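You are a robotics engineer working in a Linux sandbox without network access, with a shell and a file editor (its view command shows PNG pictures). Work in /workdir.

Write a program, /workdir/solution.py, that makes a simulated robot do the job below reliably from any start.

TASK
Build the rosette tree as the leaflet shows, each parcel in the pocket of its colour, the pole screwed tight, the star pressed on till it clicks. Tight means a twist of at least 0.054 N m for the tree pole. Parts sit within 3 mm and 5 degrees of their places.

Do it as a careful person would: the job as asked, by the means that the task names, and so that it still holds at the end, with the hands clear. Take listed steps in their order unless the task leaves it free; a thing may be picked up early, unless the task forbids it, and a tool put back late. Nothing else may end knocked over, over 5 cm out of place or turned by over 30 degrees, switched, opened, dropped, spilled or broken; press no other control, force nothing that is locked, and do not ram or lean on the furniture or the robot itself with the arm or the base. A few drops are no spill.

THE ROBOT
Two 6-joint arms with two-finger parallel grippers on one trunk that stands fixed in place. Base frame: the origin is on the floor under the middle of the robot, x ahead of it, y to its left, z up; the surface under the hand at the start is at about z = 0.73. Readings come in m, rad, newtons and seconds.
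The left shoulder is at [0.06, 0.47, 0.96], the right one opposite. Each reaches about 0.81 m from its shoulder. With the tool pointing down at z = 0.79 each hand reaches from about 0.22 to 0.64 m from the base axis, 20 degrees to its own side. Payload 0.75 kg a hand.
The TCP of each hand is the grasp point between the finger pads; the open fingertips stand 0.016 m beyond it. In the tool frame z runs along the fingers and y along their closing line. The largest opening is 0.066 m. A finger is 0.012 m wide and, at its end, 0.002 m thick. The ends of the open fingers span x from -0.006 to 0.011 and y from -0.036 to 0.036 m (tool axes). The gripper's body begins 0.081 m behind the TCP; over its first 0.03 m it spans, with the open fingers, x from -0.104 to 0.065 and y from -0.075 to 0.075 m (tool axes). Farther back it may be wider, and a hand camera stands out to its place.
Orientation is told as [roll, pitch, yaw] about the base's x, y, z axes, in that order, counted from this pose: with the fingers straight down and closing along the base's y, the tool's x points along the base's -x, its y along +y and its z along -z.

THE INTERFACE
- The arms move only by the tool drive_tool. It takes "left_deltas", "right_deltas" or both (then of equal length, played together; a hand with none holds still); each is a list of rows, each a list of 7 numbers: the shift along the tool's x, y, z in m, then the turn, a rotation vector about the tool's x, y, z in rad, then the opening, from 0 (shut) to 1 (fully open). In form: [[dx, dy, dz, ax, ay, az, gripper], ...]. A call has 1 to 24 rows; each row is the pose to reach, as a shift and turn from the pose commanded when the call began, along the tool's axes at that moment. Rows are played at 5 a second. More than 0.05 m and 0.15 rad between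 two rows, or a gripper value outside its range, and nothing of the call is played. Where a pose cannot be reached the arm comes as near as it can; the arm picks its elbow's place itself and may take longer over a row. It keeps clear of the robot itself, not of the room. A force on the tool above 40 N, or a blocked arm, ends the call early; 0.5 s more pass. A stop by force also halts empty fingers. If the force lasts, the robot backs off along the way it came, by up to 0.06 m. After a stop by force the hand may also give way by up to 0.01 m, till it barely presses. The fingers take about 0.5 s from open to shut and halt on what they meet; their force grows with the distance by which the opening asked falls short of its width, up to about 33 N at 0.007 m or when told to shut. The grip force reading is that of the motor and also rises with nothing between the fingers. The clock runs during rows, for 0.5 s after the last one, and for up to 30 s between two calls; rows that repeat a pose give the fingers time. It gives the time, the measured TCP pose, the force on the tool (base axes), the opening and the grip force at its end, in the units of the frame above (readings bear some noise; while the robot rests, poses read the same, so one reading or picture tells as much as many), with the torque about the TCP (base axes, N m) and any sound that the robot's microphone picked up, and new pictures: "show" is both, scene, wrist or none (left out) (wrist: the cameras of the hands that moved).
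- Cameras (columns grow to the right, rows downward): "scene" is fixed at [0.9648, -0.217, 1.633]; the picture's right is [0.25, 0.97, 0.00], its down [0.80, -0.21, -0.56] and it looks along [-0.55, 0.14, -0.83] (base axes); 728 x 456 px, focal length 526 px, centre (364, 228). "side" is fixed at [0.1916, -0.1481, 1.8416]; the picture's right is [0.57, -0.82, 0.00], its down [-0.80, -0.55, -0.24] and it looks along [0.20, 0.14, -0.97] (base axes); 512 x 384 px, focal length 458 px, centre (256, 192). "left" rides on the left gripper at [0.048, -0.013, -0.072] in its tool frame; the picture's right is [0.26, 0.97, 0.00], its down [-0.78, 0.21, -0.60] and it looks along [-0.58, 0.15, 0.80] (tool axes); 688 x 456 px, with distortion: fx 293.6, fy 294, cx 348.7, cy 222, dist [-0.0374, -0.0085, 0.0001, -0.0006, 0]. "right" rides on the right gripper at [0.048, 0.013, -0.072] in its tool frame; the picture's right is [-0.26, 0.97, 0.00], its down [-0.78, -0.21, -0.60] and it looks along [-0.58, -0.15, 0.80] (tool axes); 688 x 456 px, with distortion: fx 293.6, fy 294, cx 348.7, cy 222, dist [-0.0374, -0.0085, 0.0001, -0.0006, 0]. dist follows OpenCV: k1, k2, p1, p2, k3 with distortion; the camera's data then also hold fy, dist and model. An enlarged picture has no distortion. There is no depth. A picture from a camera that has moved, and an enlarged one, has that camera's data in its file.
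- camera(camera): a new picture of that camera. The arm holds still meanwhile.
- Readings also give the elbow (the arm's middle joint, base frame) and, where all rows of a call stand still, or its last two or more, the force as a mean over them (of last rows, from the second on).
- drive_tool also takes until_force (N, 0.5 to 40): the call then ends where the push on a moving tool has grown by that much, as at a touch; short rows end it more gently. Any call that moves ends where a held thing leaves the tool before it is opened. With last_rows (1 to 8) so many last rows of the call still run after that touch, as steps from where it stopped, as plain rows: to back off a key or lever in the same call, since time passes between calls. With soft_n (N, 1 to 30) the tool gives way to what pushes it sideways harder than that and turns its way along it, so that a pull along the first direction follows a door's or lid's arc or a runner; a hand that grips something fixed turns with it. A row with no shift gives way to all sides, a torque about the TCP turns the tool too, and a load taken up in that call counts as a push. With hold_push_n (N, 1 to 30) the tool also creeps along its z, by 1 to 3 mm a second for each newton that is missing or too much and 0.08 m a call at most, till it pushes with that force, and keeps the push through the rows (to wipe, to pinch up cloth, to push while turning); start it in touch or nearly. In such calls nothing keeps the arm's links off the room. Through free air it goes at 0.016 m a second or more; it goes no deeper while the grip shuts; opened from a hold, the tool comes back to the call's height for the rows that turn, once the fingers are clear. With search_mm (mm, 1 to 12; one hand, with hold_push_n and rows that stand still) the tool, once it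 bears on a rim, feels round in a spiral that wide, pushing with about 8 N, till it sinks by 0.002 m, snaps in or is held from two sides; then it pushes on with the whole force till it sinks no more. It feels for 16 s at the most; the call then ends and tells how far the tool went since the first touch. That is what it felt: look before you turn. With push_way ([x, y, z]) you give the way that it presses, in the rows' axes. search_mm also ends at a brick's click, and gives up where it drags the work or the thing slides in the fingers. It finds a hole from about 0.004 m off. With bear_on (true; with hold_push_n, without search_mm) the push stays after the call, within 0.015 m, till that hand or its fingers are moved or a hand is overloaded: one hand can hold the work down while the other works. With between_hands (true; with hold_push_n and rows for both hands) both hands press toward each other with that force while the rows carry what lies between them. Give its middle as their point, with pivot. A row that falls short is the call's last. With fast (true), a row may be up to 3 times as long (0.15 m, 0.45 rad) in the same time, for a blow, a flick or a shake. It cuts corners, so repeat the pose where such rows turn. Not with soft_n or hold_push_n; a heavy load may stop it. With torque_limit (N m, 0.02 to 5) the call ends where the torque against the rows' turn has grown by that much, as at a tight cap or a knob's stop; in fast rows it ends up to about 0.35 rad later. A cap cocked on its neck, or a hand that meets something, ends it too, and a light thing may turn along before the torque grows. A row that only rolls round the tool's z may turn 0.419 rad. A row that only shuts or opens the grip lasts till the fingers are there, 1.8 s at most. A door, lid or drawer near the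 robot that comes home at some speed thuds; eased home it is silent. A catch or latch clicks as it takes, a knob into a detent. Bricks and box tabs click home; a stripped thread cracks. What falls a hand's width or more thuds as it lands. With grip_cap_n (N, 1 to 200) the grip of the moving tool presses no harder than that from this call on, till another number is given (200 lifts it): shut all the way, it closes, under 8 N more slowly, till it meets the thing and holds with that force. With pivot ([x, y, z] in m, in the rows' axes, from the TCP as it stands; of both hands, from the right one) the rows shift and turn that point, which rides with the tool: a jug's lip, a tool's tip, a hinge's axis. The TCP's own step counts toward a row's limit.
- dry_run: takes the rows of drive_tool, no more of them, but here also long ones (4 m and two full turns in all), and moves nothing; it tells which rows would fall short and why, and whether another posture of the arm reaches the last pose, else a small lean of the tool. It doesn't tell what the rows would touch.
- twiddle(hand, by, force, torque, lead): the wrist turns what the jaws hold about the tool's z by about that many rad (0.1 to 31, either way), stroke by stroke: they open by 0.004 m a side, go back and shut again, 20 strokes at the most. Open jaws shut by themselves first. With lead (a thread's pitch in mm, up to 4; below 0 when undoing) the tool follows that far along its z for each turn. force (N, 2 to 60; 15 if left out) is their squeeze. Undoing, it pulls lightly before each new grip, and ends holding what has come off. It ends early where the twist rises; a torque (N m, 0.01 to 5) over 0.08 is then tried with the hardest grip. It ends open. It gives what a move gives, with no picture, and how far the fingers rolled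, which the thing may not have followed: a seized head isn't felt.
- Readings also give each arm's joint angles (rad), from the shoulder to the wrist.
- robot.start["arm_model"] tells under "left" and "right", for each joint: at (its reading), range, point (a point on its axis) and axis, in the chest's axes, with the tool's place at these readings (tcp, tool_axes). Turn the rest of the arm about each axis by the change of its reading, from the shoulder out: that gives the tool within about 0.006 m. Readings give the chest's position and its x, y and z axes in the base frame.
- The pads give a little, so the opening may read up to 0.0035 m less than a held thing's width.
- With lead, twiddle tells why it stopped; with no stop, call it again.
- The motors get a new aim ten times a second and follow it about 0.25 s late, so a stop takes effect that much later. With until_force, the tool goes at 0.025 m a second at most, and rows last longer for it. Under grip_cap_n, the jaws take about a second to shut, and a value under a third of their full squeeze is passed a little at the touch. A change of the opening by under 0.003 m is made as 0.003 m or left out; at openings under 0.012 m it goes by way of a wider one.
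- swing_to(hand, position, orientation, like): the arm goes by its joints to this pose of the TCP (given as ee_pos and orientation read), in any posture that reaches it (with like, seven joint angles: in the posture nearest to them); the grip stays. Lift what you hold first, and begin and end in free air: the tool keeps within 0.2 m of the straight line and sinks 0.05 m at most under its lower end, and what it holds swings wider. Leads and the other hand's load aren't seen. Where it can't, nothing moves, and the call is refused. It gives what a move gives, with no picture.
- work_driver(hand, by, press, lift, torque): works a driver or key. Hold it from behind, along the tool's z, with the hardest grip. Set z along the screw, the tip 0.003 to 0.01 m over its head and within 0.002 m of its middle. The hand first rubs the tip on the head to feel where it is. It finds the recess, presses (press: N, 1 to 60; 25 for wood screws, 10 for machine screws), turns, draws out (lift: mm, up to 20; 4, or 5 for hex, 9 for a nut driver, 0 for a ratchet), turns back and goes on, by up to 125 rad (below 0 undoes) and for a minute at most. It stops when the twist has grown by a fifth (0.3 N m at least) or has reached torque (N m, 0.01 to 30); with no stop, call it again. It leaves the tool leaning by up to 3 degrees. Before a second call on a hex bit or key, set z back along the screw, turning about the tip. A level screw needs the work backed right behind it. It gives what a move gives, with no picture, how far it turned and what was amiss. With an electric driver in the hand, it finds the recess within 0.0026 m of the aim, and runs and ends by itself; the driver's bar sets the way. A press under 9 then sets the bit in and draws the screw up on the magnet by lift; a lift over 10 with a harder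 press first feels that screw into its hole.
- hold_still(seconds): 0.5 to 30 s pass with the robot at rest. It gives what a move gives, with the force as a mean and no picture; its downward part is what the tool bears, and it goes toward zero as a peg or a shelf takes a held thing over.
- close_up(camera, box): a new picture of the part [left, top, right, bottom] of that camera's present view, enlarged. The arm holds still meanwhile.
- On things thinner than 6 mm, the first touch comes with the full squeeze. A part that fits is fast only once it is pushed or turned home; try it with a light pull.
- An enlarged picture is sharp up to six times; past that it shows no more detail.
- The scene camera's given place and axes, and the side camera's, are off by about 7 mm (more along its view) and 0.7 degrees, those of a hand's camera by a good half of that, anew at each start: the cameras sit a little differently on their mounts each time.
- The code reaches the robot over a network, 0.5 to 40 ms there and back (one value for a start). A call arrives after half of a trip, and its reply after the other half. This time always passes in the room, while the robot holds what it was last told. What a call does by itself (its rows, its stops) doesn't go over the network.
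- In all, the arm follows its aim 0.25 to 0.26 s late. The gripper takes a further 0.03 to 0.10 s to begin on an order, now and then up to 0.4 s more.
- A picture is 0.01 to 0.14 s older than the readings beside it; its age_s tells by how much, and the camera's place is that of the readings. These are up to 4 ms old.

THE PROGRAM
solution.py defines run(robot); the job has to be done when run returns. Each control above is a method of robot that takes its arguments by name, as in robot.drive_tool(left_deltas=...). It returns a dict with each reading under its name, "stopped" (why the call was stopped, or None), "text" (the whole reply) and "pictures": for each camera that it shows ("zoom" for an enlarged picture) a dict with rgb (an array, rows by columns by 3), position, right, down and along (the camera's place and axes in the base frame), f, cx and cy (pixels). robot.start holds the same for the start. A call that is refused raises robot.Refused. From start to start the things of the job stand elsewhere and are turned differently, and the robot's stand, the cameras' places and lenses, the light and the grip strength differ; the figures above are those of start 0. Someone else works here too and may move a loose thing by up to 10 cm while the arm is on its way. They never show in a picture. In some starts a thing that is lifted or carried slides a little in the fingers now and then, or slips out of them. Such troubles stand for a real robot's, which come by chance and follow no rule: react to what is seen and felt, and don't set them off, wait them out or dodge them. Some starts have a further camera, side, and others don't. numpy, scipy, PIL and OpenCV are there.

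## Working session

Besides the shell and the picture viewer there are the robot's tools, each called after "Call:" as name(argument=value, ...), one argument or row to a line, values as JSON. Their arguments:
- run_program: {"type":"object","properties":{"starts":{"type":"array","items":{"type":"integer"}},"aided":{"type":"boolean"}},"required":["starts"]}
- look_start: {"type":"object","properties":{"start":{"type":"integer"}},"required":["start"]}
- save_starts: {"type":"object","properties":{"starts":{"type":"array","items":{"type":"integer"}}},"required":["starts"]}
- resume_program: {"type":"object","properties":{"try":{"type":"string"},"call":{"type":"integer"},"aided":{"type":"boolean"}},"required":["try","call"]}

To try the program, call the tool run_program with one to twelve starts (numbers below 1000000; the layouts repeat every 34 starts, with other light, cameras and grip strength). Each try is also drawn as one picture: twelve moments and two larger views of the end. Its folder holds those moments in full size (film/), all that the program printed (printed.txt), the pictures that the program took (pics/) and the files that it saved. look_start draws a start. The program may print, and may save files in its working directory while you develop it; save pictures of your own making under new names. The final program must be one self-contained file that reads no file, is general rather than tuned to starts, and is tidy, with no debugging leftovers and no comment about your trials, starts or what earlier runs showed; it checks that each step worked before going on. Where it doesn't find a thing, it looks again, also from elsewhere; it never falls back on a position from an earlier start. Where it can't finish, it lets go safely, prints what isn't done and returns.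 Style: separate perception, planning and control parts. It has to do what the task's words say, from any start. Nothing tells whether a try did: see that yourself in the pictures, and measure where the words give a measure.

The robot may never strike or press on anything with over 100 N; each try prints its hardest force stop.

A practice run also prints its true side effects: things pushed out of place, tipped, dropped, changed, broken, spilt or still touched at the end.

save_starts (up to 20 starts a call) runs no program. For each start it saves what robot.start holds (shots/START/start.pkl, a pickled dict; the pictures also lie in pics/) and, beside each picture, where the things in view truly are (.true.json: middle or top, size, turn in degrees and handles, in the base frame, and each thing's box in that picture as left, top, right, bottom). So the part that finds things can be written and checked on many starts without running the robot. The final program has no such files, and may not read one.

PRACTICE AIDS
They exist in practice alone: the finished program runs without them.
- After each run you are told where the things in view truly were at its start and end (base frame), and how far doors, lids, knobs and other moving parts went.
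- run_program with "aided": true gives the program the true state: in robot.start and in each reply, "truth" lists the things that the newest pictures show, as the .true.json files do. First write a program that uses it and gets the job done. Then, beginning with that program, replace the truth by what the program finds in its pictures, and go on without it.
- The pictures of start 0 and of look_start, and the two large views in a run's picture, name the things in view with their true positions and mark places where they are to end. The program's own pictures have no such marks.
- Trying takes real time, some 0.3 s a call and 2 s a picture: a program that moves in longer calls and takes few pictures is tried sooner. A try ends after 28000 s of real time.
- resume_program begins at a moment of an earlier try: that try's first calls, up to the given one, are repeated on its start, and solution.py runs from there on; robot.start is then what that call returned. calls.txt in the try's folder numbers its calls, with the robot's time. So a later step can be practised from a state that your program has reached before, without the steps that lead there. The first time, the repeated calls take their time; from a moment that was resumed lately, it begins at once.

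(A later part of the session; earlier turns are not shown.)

```bash
cd /workdir && cat src/42_parts.py src/45_finder.py
```

```text
# =============================================================================================
# The parts and where they are believed to be
# =============================================================================================

def block(half_x, half_y, low, high, corner=0):
    """A box with rounded upright edges, from millimetres: its middle, half sizes and corner radius."""
    return Pose(None, [0, 0, (low + high) / 2000]), np.array([half_x, half_y, (high - low) / 2]) / 1000, corner / 1000


def drum(radius, low, high):
    return block(radius, radius, low, high, radius)


def turned_rests(rotation, height, period):
    return [(rot_z(a) @ rotation, height) for a in np.arange(0, period - 0.01, np.pi / 12)]


class Grasp:
    """The tool's pose in a part's frame, with a point between the pads on the part's axis.

    Lengths are given in millimetres. A grasp that is not `exact` only serves to shift a part.
    """

    def __init__(self, cost, width, lean, pad, height, turn=Pose(), exact=True):
        R = tool_axes(0, lean)
        self.pose = turn @ Pose(R, (UP * height - R @ [pad[0], 1, pad[1]]) / 1000)
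        self.cost, self.width, self.lean, self.exact = cost, width / 1000, lean, exact


LEAN_COSTS = {0.92: 0, 0.78: 0, 0.65: 0.3, 1.05: 0.5, 1.25: 1, 1.5: 1, 0.5: 0.5, 0.3: 0.5, 0.1: 0.7,
              -0.15: 1, -0.45: 2, -0.7: 3, -0.85: 3}


def tip_grasps(depth):
    return [Grasp(cost, 22, lean, (3.5 + 3 * math.sin(lean), 12.3), -depth) for lean, cost in LEAN_COSTS.items()]


class Part:
    """A loose part, with the pose in which it is believed to be and how far that may be off.

    middle:   the point on its axis that is seen as its middle from above
    rests:    its ways to lie on a level surface, each a rotation and the height of the middle
    wobble:   how far it may tilt from those
    turns:    in how many ways round its axis it looks the same
    blocks:   the room that it takes
    height:   by how much it makes the tree grow
    squeeze:  the grip that it bears, in newtons
    """

    wobble, turns, size = 0.004, 24, ""

    def __init__(self, colour):
        self.colour, self.name = colour, f"{self.size} {colour} {self.kind}".strip()
        self.pose, self.spread, self.placed = None, None, False

    @property
    def centre(self):
        return self.pose.apply([0, 0, self.middle])

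    def blocks_at(self, pose):
        return [(pose, shape) for shape in self.blocks]

    def alike(self, pose):
        return [pose @ Pose(rot_z(2 * np.pi * k / self.turns)) for k in range(self.turns)]


class Parcel(Part):
    kind, solid, blocks, turns = "parcel", PARCEL, [block(13, 13, -24, 0)], 4
    radius, middle, height, squeeze = 0.013, -0.012, 0.024, 8
    rests = turned_rests(np.eye(3), 0.012, np.pi / 2)
    grasps = [Grasp(cost + more + 5 * abs(skew), 26 + 18 * abs(skew), lean, (4, 10), -depth, Pose(rot_z(skew)), not skew)
              for lean, cost in {0.35: 0, 0.6: 0.3, 0.1: 0.5, 0.8: 1, 0.95: 1.5, -0.25: 1.5, -0.55: 3}.items()
              for depth, more in [(6, 0), (2, 1)] for skew in (0, -0.2, 0.2, -0.4, 0.4)]


class Pole(Part):
    kind, solid, blocks, wobble = "pole", POLE, [drum(5, -236.5, 0)], 0.04
    radius, middle, height, squeeze = 0.005, -0.22, POLE_LENGTH, 15
    rests = [(np.eye(3), 0.017)]
    grasps = [Grasp(cost + more, 14, lean, (3.5, 6), -depth)
              for lean, cost in [(1.4, 0), (1.2, 1)] for depth, more in [(105, 0), (60, 1)]]


class Trunk(Part):
    kind, solid, blocks = "trunk", TRUNK, [drum(13, -50, 0)]
    radius, middle, height, squeeze = 0.013, -0.025, 0.05, 14
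    rests = [(np.eye(3), 0.025)] + turned_rests(rot_y(np.pi / 2), 0.013, np.pi)
    grasps = [Grasp(cost, 26, lean, (3.5, 8), -10) for lean, cost in LEAN_COSTS.items()]


class Bead(Part):
    kind, solid, blocks = "bead", BEAD, [drum(11, -10, 0)]
    radius, middle, height, squeeze = 0.010, -0.005, 0.01, 8
    rests, grasps = [(np.eye(3), 0.005)], tip_grasps(4.5)


class Rosette(Part):
    kind, middle, height, squeeze, grasps = "rosette", -0.017, 0.015, 1, tip_grasps(5.8)

    def __init__(self, rank):
        self.size = ["giant", "huge", "large", "medium", "small", "little", "tiny"][rank]
        super().__init__(["green", "cream"][rank % 2])
        radius, foot = 68 - 7.2 * rank, 24 - 0.6 * rank
        self.solid, self.blocks = rosette_solid(radius, foot), [drum(11, -15, 0), drum(radius, -foot, -11)]
        self.radius, self.rests = radius / 1000, [(np.eye(3), foot / 1000 + self.middle)]


class Star(Part):
    kind, solid, turns, wobble = "star", STAR, 2, 0.1
    blocks = [drum(10, 0, 16), block(4, 15, 6, 28), block(4, 8, 28, 52)]
    radius, middle, height, squeeze = 0.013, 0.008, 0.0135, 14
    rests = turned_rests(rot_y(np.pi / 2 + 0.14), 0.0108, 2 * np.pi) + turned_rests(np.eye(3), 0.008, np.pi)
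    grasps = [Grasp(cost + more + abs(spin), 29, lean, (3, 9), height,
                    Pose().turned(rot_exp([spin, 0, 0]), UP * 0.027), not spin)
              for lean, cost in {1.4: 0, 1.57: 0.3, 1.15: 1, -1.4: 1, -1.57: 1.3, -1.15: 2}.items()
              for height, more in [(14, 0), (19, 0.5)] for spin in (0, 0.8 * np.pi, -0.8 * np.pi)]


class Scene:
    """The workplace: the mat's corners, the leaflet, base, cup and small posts, and the parts in order."""

    def __init__(self):
        self.mat = self.leaflet = self.base = self.cup = None
        self.posts, self.pole = [], Pole("wooden")
        self.parts = [Parcel(colour) for colour, _ in POCKETS] + [self.pole, Trunk("brown")]
        for rank in range(7):
            self.parts += [Rosette(rank), Bead("red") if rank < 6 else Star("gold")]

    @property
    def mat_top(self):
        return self.base.p[2] - BASE_HEIGHT

    def loose(self):
        return [part for part in self.parts if not part.placed]

    def beyond_mat(self, point):
        """How far a point lies outside the mat, and the way out across the nearest edge."""
        outside = np.r_[self.mat[0] - point[:2], point[:2] - self.mat[1]]
        return outside.max(), level([np.pi, -np.pi / 2, 0, np.pi / 2][outside.argmax()])

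    def resting_poses(self, part, xy):
        """The ways in which a part can lie at a place, flat or leaning on the mat's edge, with their spreads."""
        (beyond, out), step, slack = self.beyond_mat(xy), MAT - TABLE, 0.004
        tilts = np.linspace(1.0, math.asin(min(0.8, step / (2 * part.radius))), 100)
        for rotation, height in part.rests:
            ways = [(0.0, 0.0)] * int(beyond < slack) + [(-step, 0.0)] * int(beyond > part.radius - slack)
            overhangs = step / np.tan(tilts) - part.radius * np.cos(tilts) + height * np.sin(tilts)
            if -slack < beyond < overhangs[-1] + slack:
                leaning = np.interp(beyond + slack * np.array([-1, 0, 1]), np.maximum.accumulate(overhangs), tilts)
                ways += [(part.radius * math.sin(tilt) - step, tilt) for tilt in leaning]
            for foot, tilt in ways:
                R, wobble = rot_exp(np.cross(UP, out) * tilt) @ rotation, part.wobble + tilt ** 2 / 2
                yield (Pose(R, np.r_[xy, self.mat_top + foot + height * math.cos(tilt)] - R[:, 2] * part.middle),
                       [0.006, 0.006, 0.003, wobble, wobble, 0.3])

    def seats(self, part):
        """The poses in which a part is where it belongs."""
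        if part.kind == "parcel":
            pockets = [self.base @ Pose(None, floor + UP * part.height) for colour, floor in POCKETS if colour == part.colour]
            return [pocket for pocket in pockets
                    if all(other.pose.gap(pocket)[0] > 0.03 for other in self.parts if other.placed)]
        if part.kind == "pole":
            return [self.base @ Pose(None, UP * POLE_LENGTH)]
        grown = sum(other.height for other in self.parts[self.parts.index(self.pole) + 1:] if other.placed)
        depth = part.height if part.kind == "star" else POLE_LENGTH - grown - part.height
        return [Pose(rot_between(self.base.R[:, 2], self.pole.pose.R[:, 2]) @ self.base.R, self.pole.pose.apply(-UP * depth))]

    def screens(self):
        """The tall things that hide others."""
        return [(LEAFLET, self.leaflet)] + [(part.solid, part.pose) for part in self.parts if part.placed]

    def ground(self):
        """The table, the mat and the deck on which the robot's arms stand, as blocks with their frames."""
        half = (self.mat[1] - self.mat[0]) * 500
        return [(Pose(None, [0.6, 0, self.mat_top + TABLE - MAT]), block(1000, 1500, -200, 0)),
                (Pose(None, np.r_[self.mat.mean(0), self.mat_top]), block(*half, -200, 0)),
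                (Pose(None, [-0.11, 0, 0.845]), block(300, 1000, -300, 0))]

    def tree(self):
        """The base in its fence and what has been put on it."""
        return [(self.base, block(*size)) for size in [(60, 60, -30, 0), (70, 28, -30, -10), (28, 70, -30, -10)]] + [
            shape for part in self.parts if part.placed for shape in part.blocks_at(part.pose)]

    def things(self, but=None):
        """All else that stands on the table."""
        fixed = [(self.leaflet @ Pose(None, [0.05, 0, 0]), block(50, 218, 0, 335))]
        fixed += [(post, drum(4, -20, 0)) for post in self.posts] + [(self.cup, drum(15, -32, 0))] * bool(self.cup)
        return fixed + [shape for part in self.loose() if part.pose and part is not but for shape in part.blocks_at(part.pose)]
# =============================================================================================
# Perception: finding things
# =============================================================================================

def find_leaflet(points):
    """The pose of the middle of the leaflet's foot, from the many features on its sloping face."""
    points = points[(points[:, 2] > MAT + 0.05) & (points[:, 0] > 0.5) & (points[:, 0] < 0.95)]
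    if len(points) < 30:
        raise Trouble("the leaflet is not in sight")
    trios = points[np.random.default_rng(0).integers(len(points), size=(200, 3))]
    normals = unit(np.cross(trios[:, 1] - trios[:, 0], trios[:, 2] - trios[:, 0]) + 1e-12)
    near = np.abs(points @ normals.T - (trios[:, 0] * normals).sum(1)) < 0.003
    face = points[near[:, near.sum(0).argmax()]]
    middle = face.mean(0)
    behind = np.linalg.svd(face - middle, full_matrices=False)[2][2]
    behind *= -np.sign(behind[2])
    across = unit(np.cross(UP, behind))
    upward = np.cross(behind, across)
    middle += across * np.percentile((face - middle) @ across, [0.5, 99.5]).mean()
    return Pose(np.c_[behind, across, upward], middle - upward * (middle[2] - MAT) / upward[2])


def best_fit(solid, views, guesses, reach, screens=()):
    """The best supported fit of a solid that starts from one of several poses with their spreads."""
    fits = [Fit(solid, views, pose, spread, 0.002, screens).search(reach, 0.002) for pose, spread in guesses]
    fits = sorted(fits, key=lambda fit: -fit.score)[:4]
    return max((fit.refine((0.003, 0.002, 0.0012, 0.0008)) for fit in fits), key=lambda fit: fit.support)


class Finder:
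    """Finds things in a set of wide pictures: by colour on maps first, then by their edges."""

    ORDER = ["rosette", "star", "parcel", "trunk", "bead", "pole"]

    def __init__(self, scene, views, casts, screens):
        self.scene, self.layers, self.screens = scene, [], screens
        for view in views:
            logarithm = np.log(view.rgb.astype(np.float32) + 6) - casts[view.side]
            logarithm -= np.percentile(logarithm[::4, ::4].mean(2)[clear_share(view)[::4, ::4] > 0], 70)
            self.layers.append((view, logarithm, clear_share(view, screens)))
        self.lowest, self.low, self.high = (TopView(self.layers, height) for height in (0.737, 0.746, 0.758))
        self.open = (self.lowest.seen & self.high.seen).astype(np.uint8)

    def views_of(self, point, count=4):
        """The views that show a point best."""
        def merit(layer):
            view, _, clear = layer
            return sample(clear, view.project(point)[None, None])[0, 0] / np.linalg.norm(point - view.pose.p)
        return [layer[0] for layer in sorted(self.layers, key=merit)[::-1][:count] if merit(layer) > 0]

    def strike_out(self, solid, pose, margin=3):
        """Keeps further finds away from the place of a known thing."""
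        outline = cv2.convexHull(TopView.cell(pose.apply(solid.quads.reshape(-1, 3)))[:, ::-1].astype(np.int32))
        cv2.fillConvexPoly(self.open, outline, 0)
        cv2.polylines(self.open, [outline], True, 0, 2 * margin)

    def peaks(self, score, least, count=12):
        """The places of the highest scores where nothing has been found yet."""
        score = np.where(self.open, score, 0)
        for _ in range(count):
            cell = np.unravel_index(score.argmax(), score.shape)
            if score[cell] < least:
                break
            yield TopView.place(cell)
            cv2.circle(score, (int(cell[1]), int(cell[0])), 12, 0, -1)

    def find_mat(self):
        """The corners of the rectangle that holds most grey and least wood."""
        grey = 1 - 2 * np.clip(self.low.share("wood") + self.low.share("brown"), 0, 1)
        grey = np.where(self.low.seen & (self.low.light > -0.45), grey, 0)
        ends = [(200, 450), (300, 900)]
        for axis in (1, 0, 1):
            running = np.cumsum(np.take(grey, range(*ends[1 - axis]), 1 - axis).sum(1 - axis))
            last = (running - np.minimum.accumulate(running)).argmax()
            ends[axis] = running[:last].argmin(), last
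        return TopView.place(np.array(ends).T + 0.5)

    def find_base(self):
        """The base's pose, turned so that its pockets' colours are those of POCKETS."""
        shares = {colour: self.high.share(colour) for colour in ("brown", "red", "blue")}
        for xy in self.peaks(cv2.blur(np.maximum.reduce(list(shares.values())), (120, 120)), 0.4):
            guesses = [(Pose(R, np.r_[xy, height]), [0.006] * 3 + [0.02, 0.02, 0.3])
                       for R, height in turned_rests(rot_z(-np.pi / 4), MAT + BASE_HEIGHT, np.pi / 2)]
            fit = best_fit(BASE, self.views_of(guesses[0][0].p, 6), guesses, 0.01)
            if fit.support > 0.5:
                def agreement(pose):
                    return sum(mean_within(shares[colour], 8)[tuple(TopView.cell(pose.apply(place)))]
                               for colour, place in POCKETS)
                return max((fit.pose @ Pose(rot_z(a)) for a in (0, np.pi / 2)), key=agreement)
        raise Trouble("the base is not in sight")

    def likeness(self, part):
        """A map of how much each cell looks like the middle of a part, and the least that counts."""
        size = part.radius * 1000
        if part.kind == "rosette":
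            green = self.low.share("green")
            if part.colour == "green":
                return mean_within(green, size - 2, 14) - mean_within(green, size + 8, size + 2), 0.65
            return self.low.spokes(size - 4, 15) - self.low.spokes(size + 3, size - 3) / 2 - mean_within(green, size), 0.3
        tint, inner, outer, least = {"parcel": (part.colour, 15, 22, 0.25), "star": ("gold", 7, 14, 0.3),
                                     "trunk": ("brown", 12, 28, 0.4), "bead": ("red", 11, 16, 0.2),
                                     "pole": ("wood", 13, 22, 0.3)}[part.kind]
        shares = [top.share(tint) for top in (self.low, self.lowest if part.kind == "bead" else self.high)]
        if part.kind == "parcel":
            shares = [cv2.morphologyEx(share, cv2.MORPH_CLOSE, np.ones((7, 7))) for share in shares]
        return np.maximum(*(mean_within(s, inner) - mean_within(s, outer + 6, outer) for s in shares)), least

    def find(self, part):
        """Sets a part's pose, or None where the pictures do not show it."""
        part.pose = None
        for xy in self.peaks(*self.likeness(part)):
            guesses = list(self.scene.resting_poses(part, xy))
            views = self.views_of(guesses[0][0].apply(part.solid.quads.mean((0, 1))))
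            fit = best_fit(part.solid, views, guesses, 0.008, self.screens)
            part.debug = fit
            if fit.support > (0.3 if part.kind == "rosette" else 0.42):
                part.pose, part.spread = fit.pose, np.diag(fit.prior) ** -0.5
                return self.strike_out(part.solid, part.pose)

    def find_parts(self):
        self.strike_out(BASE, self.scene.base, 10)
        for part in sorted(self.scene.loose(), key=lambda part: self.ORDER.index(part.kind)):
            self.find(part)
        if self.scene.cup is None and self.scene.pole.pose:
            self.scene.cup = Pose(None, np.r_[self.scene.pole.centre[:2], self.scene.mat_top + 0.032])

    def find_posts(self):
        """The poses of small wooden pegs that stand on the mat."""
        wood, posts = self.low.share("wood"), []
        for xy in self.peaks(mean_within(wood, 4) - 2 * mean_within(wood, 12, 7), 0.15):
            guess = Pose(None, np.r_[xy, self.scene.mat_top + 0.009])
            fit = best_fit(POST, self.views_of(guess.p), [(guess, [0.005] * 3 + [0.004] * 3)], 0.006, self.screens)
            posts += [fit.pose] * int(fit.support > 0.6)
        return posts
```

```bash
cd /workdir && cat src/50_plan.py src/55_choose.py
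```

```text
# =============================================================================================
# Planning: free room and routes
# =============================================================================================

class Room:
    """Blocks to keep clear of, each given with its frame."""

    def __init__(self, blocks):
        poses = [frame @ middle for frame, (middle, _, _) in blocks]
        self.R, self.p = np.array([pose.R for pose in poses]), np.array([pose.p for pose in poses])
        self.half, self.corner = (np.array([shape[k] for _, shape in blocks]) for k in (1, 2))

    def distances(self, points, which=slice(None)):
        corner = self.corner[which, None]
        x, y, z = np.moveaxis(np.abs((points - self.p[which, None]) @ self.R[which]) - self.half[which, None], 2, 0)
        x, y = x + corner, y + corner
        side = np.hypot(np.maximum(x, 0), np.maximum(y, 0)) + np.minimum(np.maximum(x, y), 0) - corner
        return np.hypot(np.maximum(side, 0), np.maximum(z, 0)) + np.minimum(np.maximum(side, z), 0)

    def clearance(self, balls):
        """The least distance of any ball, given as place and radius, from any block."""
        rough = (self.distances(balls[::17, :3]) - balls[::17, 3]).min(1)
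        return (self.distances(balls[:, :3], rough < rough.min() + 0.035) - balls[:, 3]).min()


class Figure:
    """An arm's hand at some opening, with its load, as balls that grow with their distance from the fingertips."""

    def __init__(self, arm, opening, load=None):
        self.arm = arm
        points = [arm.body, Solid(*finger_lofts(opening)).cloud(0.006)]
        if load:
            points.append(load[1].apply(load[0].solid.cloud(0.009)))
        points = np.concatenate(points)
        self.balls = np.c_[points, 0.035 * np.maximum(np.linalg.norm(points - [0, 0, 0.012], axis=1) - 0.025, 0)]

    def at(self, q):
        elbow, wrist, tool, _ = self.arm.links.chain(q)
        forearm = np.c_[np.linspace(wrist, elbow, 18), np.full(18, 0.04)]
        return np.r_[forearm, np.c_[tool.apply(self.balls[:, :3]), self.balls[:, 3]]]


def arm_blocks(arm, q):
    """An arm as an obstacle for the other one."""
    elbow, wrist, tool, _ = arm.links.chain(q)
    return [(tool, block(35, 60, -75, 17, 25)), (tool @ Pose(None, [-0.024, 0, 0]), block(90, 75, -230, -70, 30)),
            (Pose(rot_between(UP, unit(elbow - wrist)), wrist), drum(45, -30, 330))]


def joint_runs(links, poses):
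    """The joint angles along some poses, for each posture of the wrist that gets through them all."""
    for roll in (0.0, np.pi):
        run = [np.full(6, roll)]
        for pose in poses:
            run.append(links.inverse(pose, run[-1]))
            if run[-1] is None:
                return
        run = np.array(run[1:])
        if ((run > links.limits[:, 0] + 0.1) & (run < links.limits[:, 1] - 0.1)).all() and (np.abs(np.diff(run, axis=0)) < 1).all():
            yield run


def posture_cost(links, run):
    """Grows as the arm nears its full stretch or the wrist its straight pose, where it moves badly."""
    stretch = np.linalg.norm(np.array([links.chain(q)[1] for q in run]) - links.shoulder, axis=1).max()
    bend = np.abs(run[:, 4]).min() * (np.ptp(np.sign(run[:, 4])) == 0)
    if stretch > 0.598 or bend < 0.12:
        return np.inf
    return (max(0, stretch - 0.56) / 0.022) ** 2 + (max(0, 0.5 - bend) / 0.2) ** 2 + 0.05 * (run[0, 3] ** 2 + run[0, 5] ** 2)


def route(figure, room, start, goal):
    """Joint waypoints from one posture to another that keep clear of the room."""
    links, lever = figure.arm.links, np.array([0.6, 0.6, 0.45, 0.2, 0.3, 0.13])
    stops = [start, goal]
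    for q in (start, goal):
        tool = links.forward(q)
        shifts = [up * UP - back * level(q[0]) for up, back in [(0.05, 0), (0.12, 0.02), (0.22, 0.06), (0.03, 0.08), (0.1, 0.16)]]
        stops += [links.inverse(tool.shifted(shift), q) for shift in shifts] + [np.r_[q[0], -0.55, 1.7, q[3:]]]
    stops = [q for q in stops if q is not None and (q > links.limits[:, 0]).all() and (q < links.limits[:, 1]).all()]
    spare = [room.clearance(figure.at(q)) for q in stops[:2]]

    def length(a, b):
        return np.linalg.norm((b - a) * lever)

    @functools.cache
    def free(i, j):
        gone, whole = 0.0, length(stops[i], stops[j]) + 1e-9
        while gone < whole:
            q = stops[i] + (stops[j] - stops[i]) * gone / whole
            need = min(0.02, *(0.7 * c - 0.001 + 0.12 * length(q, end) for c, end in zip(spare, stops)))
            clear = room.clearance(figure.at(q))
            if clear < need:
                return False
            gone += max(0.006, 0.6 * (clear - need))
        return True

    ways = [(0, *middle, 1) for count in range(4) for middle in itertools.permutations(range(2, len(stops)), count)]
    costs = np.array([[length(a, b) + 0.05 for a in stops] for b in stops])
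    for way in sorted(ways, key=lambda way: costs[way[:-1], way[1:]].sum()):
        if all(free(i, j) for i, j in zip(way, way[1:])):
            return [stops[i] for i in way[1:]]
    raise Trouble(f"no free route for the {figure.arm.side} arm")
# =============================================================================================
# Planning: which hand takes and puts a part, and how
# =============================================================================================

Run = collections.namedtuple("Run", "cost arm grasp opening poses joints")
Run.__doc__ = "A way for the tool through some poses that has been found reachable and free."
Errand = collections.namedtuple("Errand", "cost part take spot")
Errand.__doc__ = "A part to take, and the pose to put it down in, or None if it goes to its seat."

HOVER, BACK_OFF, WIDE_GAP, NARROW_GAP = 0.06, 0.055, 0.014, 0.008


def cheapest(options):
    return min(filter(None, options), key=lambda option: option.cost, default=None)


def backed_off(tool, distance=BACK_OFF):
    return tool.shifted(-distance * tool.R[:, 2])


def best_run(arm, grasp, candidates, near, apart, gap=WIDE_GAP):
    """The best of some lists of poses; the hand may graze the blocks `near` and shuns those `apart`."""
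    rated = [Run(posture_cost(arm.links, joints), arm, grasp, grasp.width + gap, poses, joints)
             for poses in candidates for joints in joint_runs(arm.links, poses)]
    figure, near, apart, best = Figure(arm, grasp.width + gap), Room(near), Room(apart), None
    for run in sorted(rated, key=lambda run: run.cost):
        if run.cost >= (best.cost if best else 20):
            break
        least = 0.02
        for balls in map(figure.at, run.joints[::-1]):
            least = min(least, apart.clearance(balls))
            if least < 0.001 or near.clearance(balls) < -0.0025:
                break
        else:
            best = cheapest([best, run._replace(cost=run.cost + ((0.02 - least) / 0.012) ** 4)])
    return best


class Planner:
    RELAY_COST = 4

    def __init__(self, scene, arms):
        self.scene, self.arms = scene, arms

    def room(self, but=None, more=()):
        return Room([*self.scene.ground(), *self.scene.tree(), *self.scene.things(but), *more])

    def take(self, arm, part, grasp, lying):
        """The best way down to a part that lies, or is to lie, in some pose."""
        scene, tools = self.scene, [pose @ grasp.pose for pose in part.alike(lying)]
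        if part.kind == "pole":
            candidates = [[backed_off(tool), tool.shifted(UP * HOVER), tool] for tool in tools]
        else:
            candidates = [[tool.shifted(UP * HOVER * share) for share in (1, 0.35, 0)] for tool in tools]
        near, apart = scene.ground() + part.blocks_at(lying), scene.tree() + scene.things(part)
        for gap, cost in [(WIDE_GAP, grasp.cost), (NARROW_GAP, grasp.cost + 2)]:
            run = best_run(arm, grasp, candidates, near, apart, gap)
            if run:
                return run._replace(cost=run.cost + cost)

    def put(self, arm, part, grasp, hold):
        """The best way to bring a part to its seat and to leave it; `hold` is its pose in the tool's frame."""
        scene, candidates = self.scene, []
        if part.kind == "pole":
            return self.stroke(arm, grasp, hold)
        for seat in scene.seats(part):
            rise = 0.04 if part.kind == "parcel" else scene.pole.pose.p[2] - seat.p[2] + part.height + 0.025
            for tool in (pose @ hold.inverse() for pose in part.alike(seat)):
                candidates.append([tool.shifted(seat.R[:, 2] * rise * share) for share in (1, 0.6, 0.3, 0)] + [backed_off(tool)])
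        return best_run(arm, grasp, candidates, scene.ground() + scene.tree(), scene.things(part))

    def stroke(self, arm, grasp, hold):
        """The longest good clockwise turn of the hand round the standing pole."""
        scene, pole = self.scene, self.scene.pole
        tools = [pose @ hold.inverse() for pose in pole.alike(scene.seats(pole)[0])][::-1] * 2
        for count in range(7, 2, -1):
            candidates = [[tools[k].shifted(UP * 0.04)] + tools[k:k + count] for k in range(pole.turns)]
            run = best_run(arm, grasp, candidates, scene.ground(), scene.tree() + scene.things(pole))
            if run and run.cost < 15 - 1.5 * count:
                return run._replace(cost=run.cost + 1.5 * (7 - count))

    def seating_costs(self, part):
        """What it costs to seat a part, for each arm and grasp with which that can be done."""
        return {(arm, grasp): run.cost for arm in self.arms for grasp in part.grasps
                if grasp.exact and (run := self.put(arm, part, grasp, grasp.pose.inverse()))}

    def direct(self, part, lying, costs):
        """The best way to take a part so that it can go straight to its seat."""
        best = None
        for (arm, grasp), cost in sorted(costs.items(), key=lambda item: item[1] + item[0][1].cost):
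            if not best or cost + grasp.cost < best.cost:
                take = self.take(arm, part, grasp, lying)
                best = cheapest([best, take and Errand(take.cost + cost, part, take, None)])
        return best

    def spots(self, part):
        """Poses in which a part can lie on free mat before the tree, those with most room first."""
        scene = self.scene
        low, high = scene.mat + np.array([[1], [-1]]) * (0.03 if part.kind == "rosette" else 0.05)
        grid = np.mgrid[low[0]:high[0]:0.015, low[1]:high[1]:0.015].reshape(2, -1).T
        grid = grid[(grid[:, 0] < scene.base.p[0]) & (np.linalg.norm(grid - scene.base.p[:2], axis=1) > 0.13)]
        points = np.c_[grid, np.full(len(grid), scene.mat_top + 0.004)]
        size = np.linalg.norm(part.solid.quads - [0, 0, part.middle], axis=2).max()
        spare = Room(scene.tree() + scene.things(part)).distances(points).min(0) - size
        while spare.max(initial=0) > 0.004:
            point = points[np.minimum(spare, 0.04).argmax()]
            spare[np.linalg.norm(points - point, axis=1) < 0.04] = 0
            yield from (Pose(R, point + UP * (height - 0.004) - R[:, 2] * part.middle)
                        for R, height in part.rests[::4] if height == part.rests[0][1])

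    def relay(self, part, costs, limit=np.inf, takes=None):
        """The best way to shift a part to a spot from which it can be taken for its seat."""
        takes = takes or [self.take(arm, part, grasp, part.pose) for arm in self.arms for grasp in part.grasps]
        takes, best = sorted(filter(None, takes), key=lambda run: run.cost)[:5], None
        for count, spot in enumerate(self.spots(part) if takes else ()):
            if limit < self.RELAY_COST + takes[0].cost + count / 8:
                break
            onward = self.direct(part, spot, costs)
            for take in takes if onward else ():
                cost = self.RELAY_COST + take.cost + onward.cost
                down = cost < limit and self.take(take.arm, part, take.grasp, spot)
                if down and cost + down.cost - take.grasp.cost < limit:
                    limit = cost + down.cost - take.grasp.cost
                    best = Errand(limit, part, take, spot)
        return best

    def errand(self, wanted):
        """The best errand that brings on a part like the wanted one, or None."""
        parts = [part for part in self.scene.loose() if part.name == wanted.name and part.pose]
        costs = self.seating_costs(wanted)
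        best = cheapest(self.direct(part, part.pose, costs) for part in parts)
        for part in parts if wanted.kind != "pole" else ():
            if not best or best.cost > 2 * self.RELAY_COST:
                best = cheapest([best, self.relay(part, costs, best.cost if best else np.inf)])
        return best

    def rescue(self):
        """An errand that shifts a part now which the growing tree would put out of reach, or None."""
        loose = self.scene.loose()
        poses, hard = [part.pose for part in loose], []
        for wanted in loose:
            errand = self.errand(wanted)
            part = errand.part if errand else next(part for part in self.scene.loose() if part.name == wanted.name)
            if part.pose and part.kind != "pole" and (not errand or errand.cost > 3 * self.RELAY_COST):
                hard.append((part, self.seating_costs(part), errand.cost - self.RELAY_COST if errand else np.inf))
            part.pose, part.placed = self.scene.seats(part)[0], True
        for part, pose in zip(loose, poses):
            part.pose, part.placed = pose, False
        return next(filter(None, (self.relay(*case) for case in hard)), None)
```

```bash
cd /workdir && cat dev/build.sh dev/devtools.py dev/s1.py tmp/pre.py tmp/d2.py tmp/p1.py
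```

```text
#!/bin/bash
# usage: build.sh [dev files...]
cd /workdir
python3 - "$@" <<'P'
import glob,sys
parts=[open(f).read().strip('\n') for f in sorted(glob.glob('src/*.py'))]
if len(sys.argv)>1: parts+=[open('dev/devtools.py').read()]+[open(f).read() for f in sys.argv[1:]]
open('solution.py','w').write('\n\n\n'.join(parts)+'\n')
P
python3 -m py_compile solution.py
import pickle, time, os, sys
np.set_printoptions(precision=4, suppress=True, linewidth=200)
class Rec:
    """records calls"""
    def __init__(s, robot): s._r=robot; s.start=robot.start; s.Refused=robot.Refused; s.log=[]; s.n=0
    def __getattr__(s, name):
        f=getattr(s._r,name)
        def call(**kw):
            r=f(**kw); s.n+=1
            with open('calls.log','a') as o:
                o.write(f"#{s.n} {name} "+str({k:(len(v) if k.endswith('deltas') else v) for k,v in kw.items()})[:200]+' | '+' ; '.join(l for l in r.get('text','').split('\n') if not l.startswith(('left_','right_','chest')))+'\n')
            return r
        return call
def view_pack(v):
    d={k:x for k,x in v.__dict__.items() if k not in('cache','screens')}
    for k in list(d):
        if isinstance(d[k],Pose): d[k]=('pose',d[k].R,d[k].p)
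    d['rgb']=cv2.imencode('.png',v.rgb)[1]
    return d
def view_unpack(d):
    v=View.__new__(View); v.__dict__.update({k:(Pose(x[1],x[2]) if isinstance(x,tuple) and len(x)==3 and isinstance(x[0],str) else x) for k,x in d.items()}); v.rgb=cv2.imdecode(d['rgb'],1); v.cache={}; v.screens=[(Solid(*finger_lofts(v.width)),v.tool)] if hasattr(v,'width') else []; return v
def save_views(name, views, **extra): pickle.dump(dict(views=[view_pack(v) for v in views], **extra), open(name,'wb'))
def load_views(name):
    d=pickle.load(open(name,'rb')); d['views']=[view_unpack(v) for v in d['views']]; return d
CAL=[((0.30,0.42,1.02),0.0,-0.25),((0.42,0.54,0.98),-0.2,0.0),((0.54,0.42,1.06),0.1,0.0),((0.42,0.42,0.98),0.5,0.0),((0.42,0.30,0.92),1.1,0.3),((0.35,0.25,0.87),0.6,0.2),((0.23,0.3,0.98),0.0,-0.3),((0.33,0.22,0.98),0.2,-0.2),((0.28,0.0,0.93),0.9,0.1),((0.36,0.05,0.95),0.1,0.15),((0.40,0.12,0.90),0.9,0.6),((0.40,0.2,1.02),0.2,0.8),
 ((0.5,0.2,1.07),0.3,0.1),((0.5,0.1,1.07),0.7,0.4),((0.58,0.32,1.07),0.4,0.15)]
def park(a):
    s=1 if a.side=='left' else -1
    return a.links.inverse(Pose(tool_axes(0,0.3),[0.25,0.5*s,1.1]))
def run(robot):
    robot=Rec(robot); t0=time.time()
    A={s:Arm(robot,s) for s in('left','right')}; views=[]
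    for a in A.values(): a.swing(park(a))
    for a in A.values():
        s=1 if a.side=='left' else -1
        for p,h,l in CAL:
            a.swing(a.links.inverse(Pose(tool_axes(-s*h,l),np.array(p)*[1,s,1]))); m=a.motor; views.append(a.look()); views[-1].drift=(a.links.forward(m)@a.mount).gap(views[-1].read)
        a.swing(park(a))
    t1=time.time(); pts,m=calibrate(A,views); print(len(pts),round(m,3),round(t1-t0),round(time.time()-t1),np.abs([v.drift for v in views]).max().round(4))
    save_views('cal.pkl',views,pts=pts,cal={s:np.r_[a.offsets,a.lens_error.p,rot_log(a.lens_error.R)] for s,a in A.items()})
import glob
for f in sorted(glob.glob('/workdir/src/*.py')): exec(open(f).read())
exec(open('/workdir/dev/devtools.py').read())
exec(open('/workdir/dev/plot.py').read())
import json
class FakeRobot:
    def __init__(s,i): s.start=pickle.load(open(f'/workdir/shots/{i}/start.pkl','rb'))
def ortho(v,origin,ex,ey,xr,yr,s=4000,step=0.01,gain=1.0,grid_on=True):
    xs=np.arange(xr[0],xr[1],1/s); ys=np.arange(yr[0],yr[1],1/s)
    P=np.array(origin)+xs[None,:,None]*np.array(ex)+ys[:,None,None]*np.array(ey)
    px=v.project(P).astype(np.float32)
    im=cv2.remap(v.rgb[...,::-1],px[...,0],px[...,1],cv2.INTER_CUBIC)
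    if gain!=1: im=(255*(im/255.)**(1/gain)).astype(np.uint8)
    im=np.ascontiguousarray(im)
    if grid_on:
        ov=im.copy()
        for x in np.arange(np.ceil(xr[0]/step),xr[1]/step):
            c=int(round((x*step-xr[0])*s)); cv2.line(ov,(c,0),(c,im.shape[0]),(0,255,255) if x else (0,0,255),1)
        for y in np.arange(np.ceil(yr[0]/step),yr[1]/step):
            c=int(round((y*step-yr[0])*s)); cv2.line(ov,(0,c),(im.shape[1],c),(0,255,255) if y else (0,0,255),1)
        im=cv2.addWeighted(im,0.65,ov,0.35,0)
        for x in np.arange(np.ceil(xr[0]/step),xr[1]/step): cv2.putText(im,'%g'%round(x*step*1e3,1),(int((x*step-xr[0])*s)-8,10),0,0.35,(255,255,255))
        for y in np.arange(np.ceil(yr[0]/step),yr[1]/step): cv2.putText(im,'%g'%round(y*step*1e3,1),(0,int((y*step-yr[0])*s)+3),0,0.35,(255,255,255))
    return im
def tri(vs,pxs):
    A=np.zeros((3,3)); b=np.zeros(3)
    for v,p in zip(vs,pxs):
        r=v.rays([p])[0]; M=np.eye(3)-np.outer(r,r); A+=M; b+=M@v.pose.p
    X=np.linalg.solve(A,b); return X,[np.linalg.norm(v.project(X)-p).round(1) for v,p in zip(vs,pxs)]
def circ(v,pxs,z):
    P=v.onto_level(pxs,z)[:,:2]; s=np.linalg.lstsq(np.c_[2*P,np.ones(len(P))],(P**2).sum(1),rcond=None)[0]
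    return s[:2],2e3*np.sqrt(s[2]+s[:2]@s[:2])
def draw(fit,k=0,crop=True,size=460,col=(0,255,255),im=None):
    v=fit.views[k]; e=Edges(fit.solid,fit.pose,v,fit.spacing,fit.screens[k]); im=np.ascontiguousarray(v.rgb[...,::-1])
    lo,hi=(np.maximum(e.pixels.min(0)-25,0).astype(int),np.minimum(e.pixels.max(0)+25,v.size).astype(int)) if crop and len(e.pixels) else (np.zeros(2,int),np.array(v.size))
    s=size/max(hi-lo); im=cv2.resize(im[lo[1]:hi[1],lo[0]:hi[0]],None,fx=s,fy=s,interpolation=cv2.INTER_CUBIC)
    for p in (e.pixels-lo+0.5)*s-0.5: cv2.circle(im,tuple((p*16).astype(int).tolist()),12,col,-1,cv2.LINE_AA,4)
    return np.ascontiguousarray(im[::-1,::-1])
def tell(n,f): 
    C=np.sqrt(np.diag(np.linalg.inv(f.information))) if hasattr(f,'information') else np.zeros(6)
    print(n,(f.pose.p*1e3).round(2),'tilt',np.degrees(f.pose.R[:2,2]).round(2),'sup %.2f sc %.2f'%(f.support,f.score),'sd',(C[:3]*1e3).round(2),np.degrees(C[3:]).round(1))
def big_set(st):
    fn=f'/workdir/tmp/big{st}.pkl'
    if os.path.exists(fn): return load_views(fn)
    run=f'/workdir/runs/004_start{st}'
    L=pickle.load(open(run+'/log.pkl','rb')); fs=[f for f in sorted(glob.glob(run+'/pics/*.png')) if not f.split('/')[-1].startswith('000')]
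    arms={s:Arm(FakeRobot(st),s) for s in('left','right')}; views=[]
    for r,f in zip([r for r in L if r['tag']=='pic'],fs):
        v=View(dict(r['pic'],rgb=cv2.imread(f)[...,::-1]),r['cam']); v.motor=arms[v.side].links.from_readings(r['q']); v.width=0.066; views.append(v)
    pts,m=calibrate(arms,views[::2])
    for v in views: v.pose=arms[v.side].true_camera(v); v.tool=arms[v.side].links.forward(v.motor+arms[v.side].offsets)
    save_views(fn,views,pts=pts,cal={s:np.r_[a.offsets,a.lens_error.p,rot_log(a.lens_error.R)] for s,a in arms.items()}); return load_views(fn)
def solve_dims(make,x0,groups,reach=0.0008,sp=0.001,S=[.01,.01,.01,.1,.1,.1],rounds=4,free=None):
    """groups: list of (views, pose). Gauss-Newton on the dimensions with a pose per group."""
    x=np.array(x0,float); poses=[p for _,p in groups]; free=range(len(x)) if free is None else free
    for it in range(rounds):
        solid=make(*x); H=np.eye(len(x))*1.0; g=np.zeros(len(x)); alts=[make(*(x+0.01*np.eye(len(x))[k])) for k in range(len(x))]
        for gi,(vs,_) in enumerate(groups):
            f=Fit(solid,vs,poses[gi],S,sp).refine((2*reach,reach,reach)); poses[gi]=f.pose; Js=[];ms=[];ws=[]
            for e in f.edges():
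                off,st=e.find(reach); v=e.view
                # nearest model edge for each point
                A,B=[v.project(f.pose.apply(solid.edges[:,k])) for k in(0,1)]; d=B-A
                t=np.clip(((e.pixels[:,None]-A)*d).sum(2)/((d*d).sum(1)+1e-9),0,1); dist=np.linalg.norm(A+t[...,None]*d-e.pixels[:,None],axis=2)
                front=solid.facing(f.pose.inverse().apply(v.pose.p))[solid.sides].sum(1); dist[:,~((front==1)|(solid.sharp&(front==2)))]=1e9
                w=dist.argmin(1); t=t[np.arange(len(w)),w][:,None]
                def px(s): return v.project(f.pose.apply(s.edges[w,0]*(1-t)+s.edges[w,1]*t))
                Jx=np.stack([((px(a)-px(solid))*e.normals).sum(1)/0.01*(k in free) for k,a in enumerate(alts)],1)
                Js.append(np.c_[np.einsum("nij,nj->ni",e.by_pose,e.normals),Jx]/e.scale[:,None]); m=off/e.scale; ms.append(m)
                ws.append(st*e.weights/np.hypot(0.0002,1/e.scale)**2/(1+(m/np.maximum(0.4*reach,0.7/e.scale))**2)**2)
            J=np.concatenate(Js);m=np.concatenate(ms);w=np.concatenate(ws); N=J.T@(w[:,None]*J); b=J.T@(w*m); Ci=np.linalg.inv(N[:6,:6]+f.prior)
            H+=N[6:,6:]-N[6:,:6]@Ci@N[:6,6:]; g+=b[6:]-N[6:,:6]@Ci@b[:6]
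        x+=np.linalg.solve(H,g)
    print('dims',x.round(2),'sd',np.sqrt(np.diag(np.linalg.inv(H))).round(2),[(p.p*1e3).round(1) for p in poses]); return x,poses
def truth(i):
    out={}
    for f in glob.glob(f'/workdir/shots/{i}/pics/*.true.json'):
        for t in json.load(open(f))['things']: out[t['name'],tuple(t['centre'])]=t
    return list(out.values())
def survey(st,run='900'):
    d=load_views(f'/workdir/data/{run}_start{st}/cal.pkl'); A={s:Arm(FakeRobot(st),s) for s in('left','right')}
    for s,a in A.items():
        c=d['cal'][s]; a.offsets=c[:6]; a.lens_error=Pose(rot_exp(c[9:]),c[6:9])
    return A,d['views'],d['pts']
def tracks_of(st,views):
    fn=f'/workdir/tmp/trk{st}.pkl'
    if not os.path.exists(fn): pickle.dump(find_tracks(views),open(fn,'wb'))
    return pickle.load(open(fn,'rb'))
exec(open('tmp/pre.py').read())
def scene_of(st,run='900'):
    A,V,pts=survey(st,run); S=Scene(); S.leaflet=find_leaflet(pts)
    casts={s:colour_cast([v for v in V if v.side==s]) for s in A}
    F=Finder(S,V,casts,[(LEAFLET,S.leaflet)]); S.mat=F.find_mat(); S.base=F.find_base(); S.posts=F.find_posts(); F.find_parts()
    return A,V,S,F
if __name__=='__main__' and sys.argv[0].endswith('d2.py'):
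  for st in map(int,sys.argv[1:]):
    t=time.time(); A,V,S,F=scene_of(st); T=truth(st); out=[]
    print(st,'%.0fs'%(time.time()-t),'base',S.base.p.round(3),'yaw %.1f'%np.degrees(np.arctan2(S.base.R[1,0],S.base.R[0,0])),'posts',[(p.p-S.base.p).round(3) for p in S.posts])
    for p in S.parts:
        if p.pose is None: out.append('\n  !!%s MISSING\n'%p.name); continue
        c=[t for t in T if p.kind in t['name'] and (p.kind!='rosette' or t['name']==p.name) and (p.kind!='parcel' or p.colour in t['name'])]; tilt=np.degrees(np.arccos(p.pose.R[2,2]))
        d=min([(np.hypot(*(np.array(t['centre'][:2])-p.centre[:2]))*1e3,t['tilt']) for t in c],default=(-1,-1))
        out.append('%s:%.2f/%.0fmm'%(p.name.split()[0][:4]+p.kind[0],p.debug.support,d[0])+('/t%.0f(%d)'%(tilt,d[1]) if tilt>2 or d[1]>0 else ''))
    print('   ',' '.join(out))
exec(open('tmp/d2.py').read())
def cached_scene(st):
    fn=f'tmp/scene{st}.pkl'
    A={s:Arm(FakeRobot(st),s) for s in('left','right')}
    if not os.path.exists(fn):
        _,V,S,F=scene_of(st); pk=lambda p:p and (p.R,p.p)
        pickle.dump(dict(mat=S.mat,fixed=[pk(x) for x in(S.leaflet,S.base,S.cup)],posts=[pk(x) for x in S.posts],parts=[(pk(p.pose),p.spread) for p in S.parts]),open(fn,'wb'))
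    d=pickle.load(open(fn,'rb')); S=Scene(); S.mat=d['mat']; S.leaflet,S.base,S.cup=[Pose(*x) for x in d['fixed']]; S.posts=[Pose(*x) for x in d['posts']]
    for p,(x,sp) in zip(S.parts,d['parts']): p.pose=Pose(*x); p.spread=sp
    return A,S
def head(R): return np.degrees(math.atan2(R[1,1],R[0,1]))-90
def say(e): return '%s:%s%.2f%s/%.1f'%(e.part.name.split()[0][:3]+e.part.kind[0],e.take.arm.side[0].upper(),e.take.grasp.lean,'' if e.take.grasp.exact else '~',e.cost)
if sys.argv[0].endswith('p1.py'):
  for st in map(int,sys.argv[1:]):
    A,S=cached_scene(st); P=Planner(S,list(A.values())); out=[]; t=time.time()
    for k in range(4):
        e=P.rescue()
        if not e: break
        out.append('{%s %s>%s}'%(say(e),e.part.centre[:2].round(2),e.spot.p[:2].round(2))); e.part.pose=e.spot
    out.append('%.0fs'%(time.time()-t))
    for name in list(S.parts):
        for k in range(3):
            e=P.errand(name)
            if not e: part=[p for p in S.loose() if p.name==name.name][0]; out.append('\n!! %s %s\n'%(name.name,part.centre.round(3))); break
            part=e.part
            if e.spot is None:
                if e.cost>2.5 or e.take.grasp.lean<0: out.append(say(e))
                break
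            out.append('[%s %s>%s]'%(say(e),part.centre[:2].round(2),e.spot.p[:2].round(2))); part.pose=e.spot
        part.pose=S.seats(part)[0]; part.placed=True
    print(st,'%.0fs'%(time.time()-t),' '.join(out))
```

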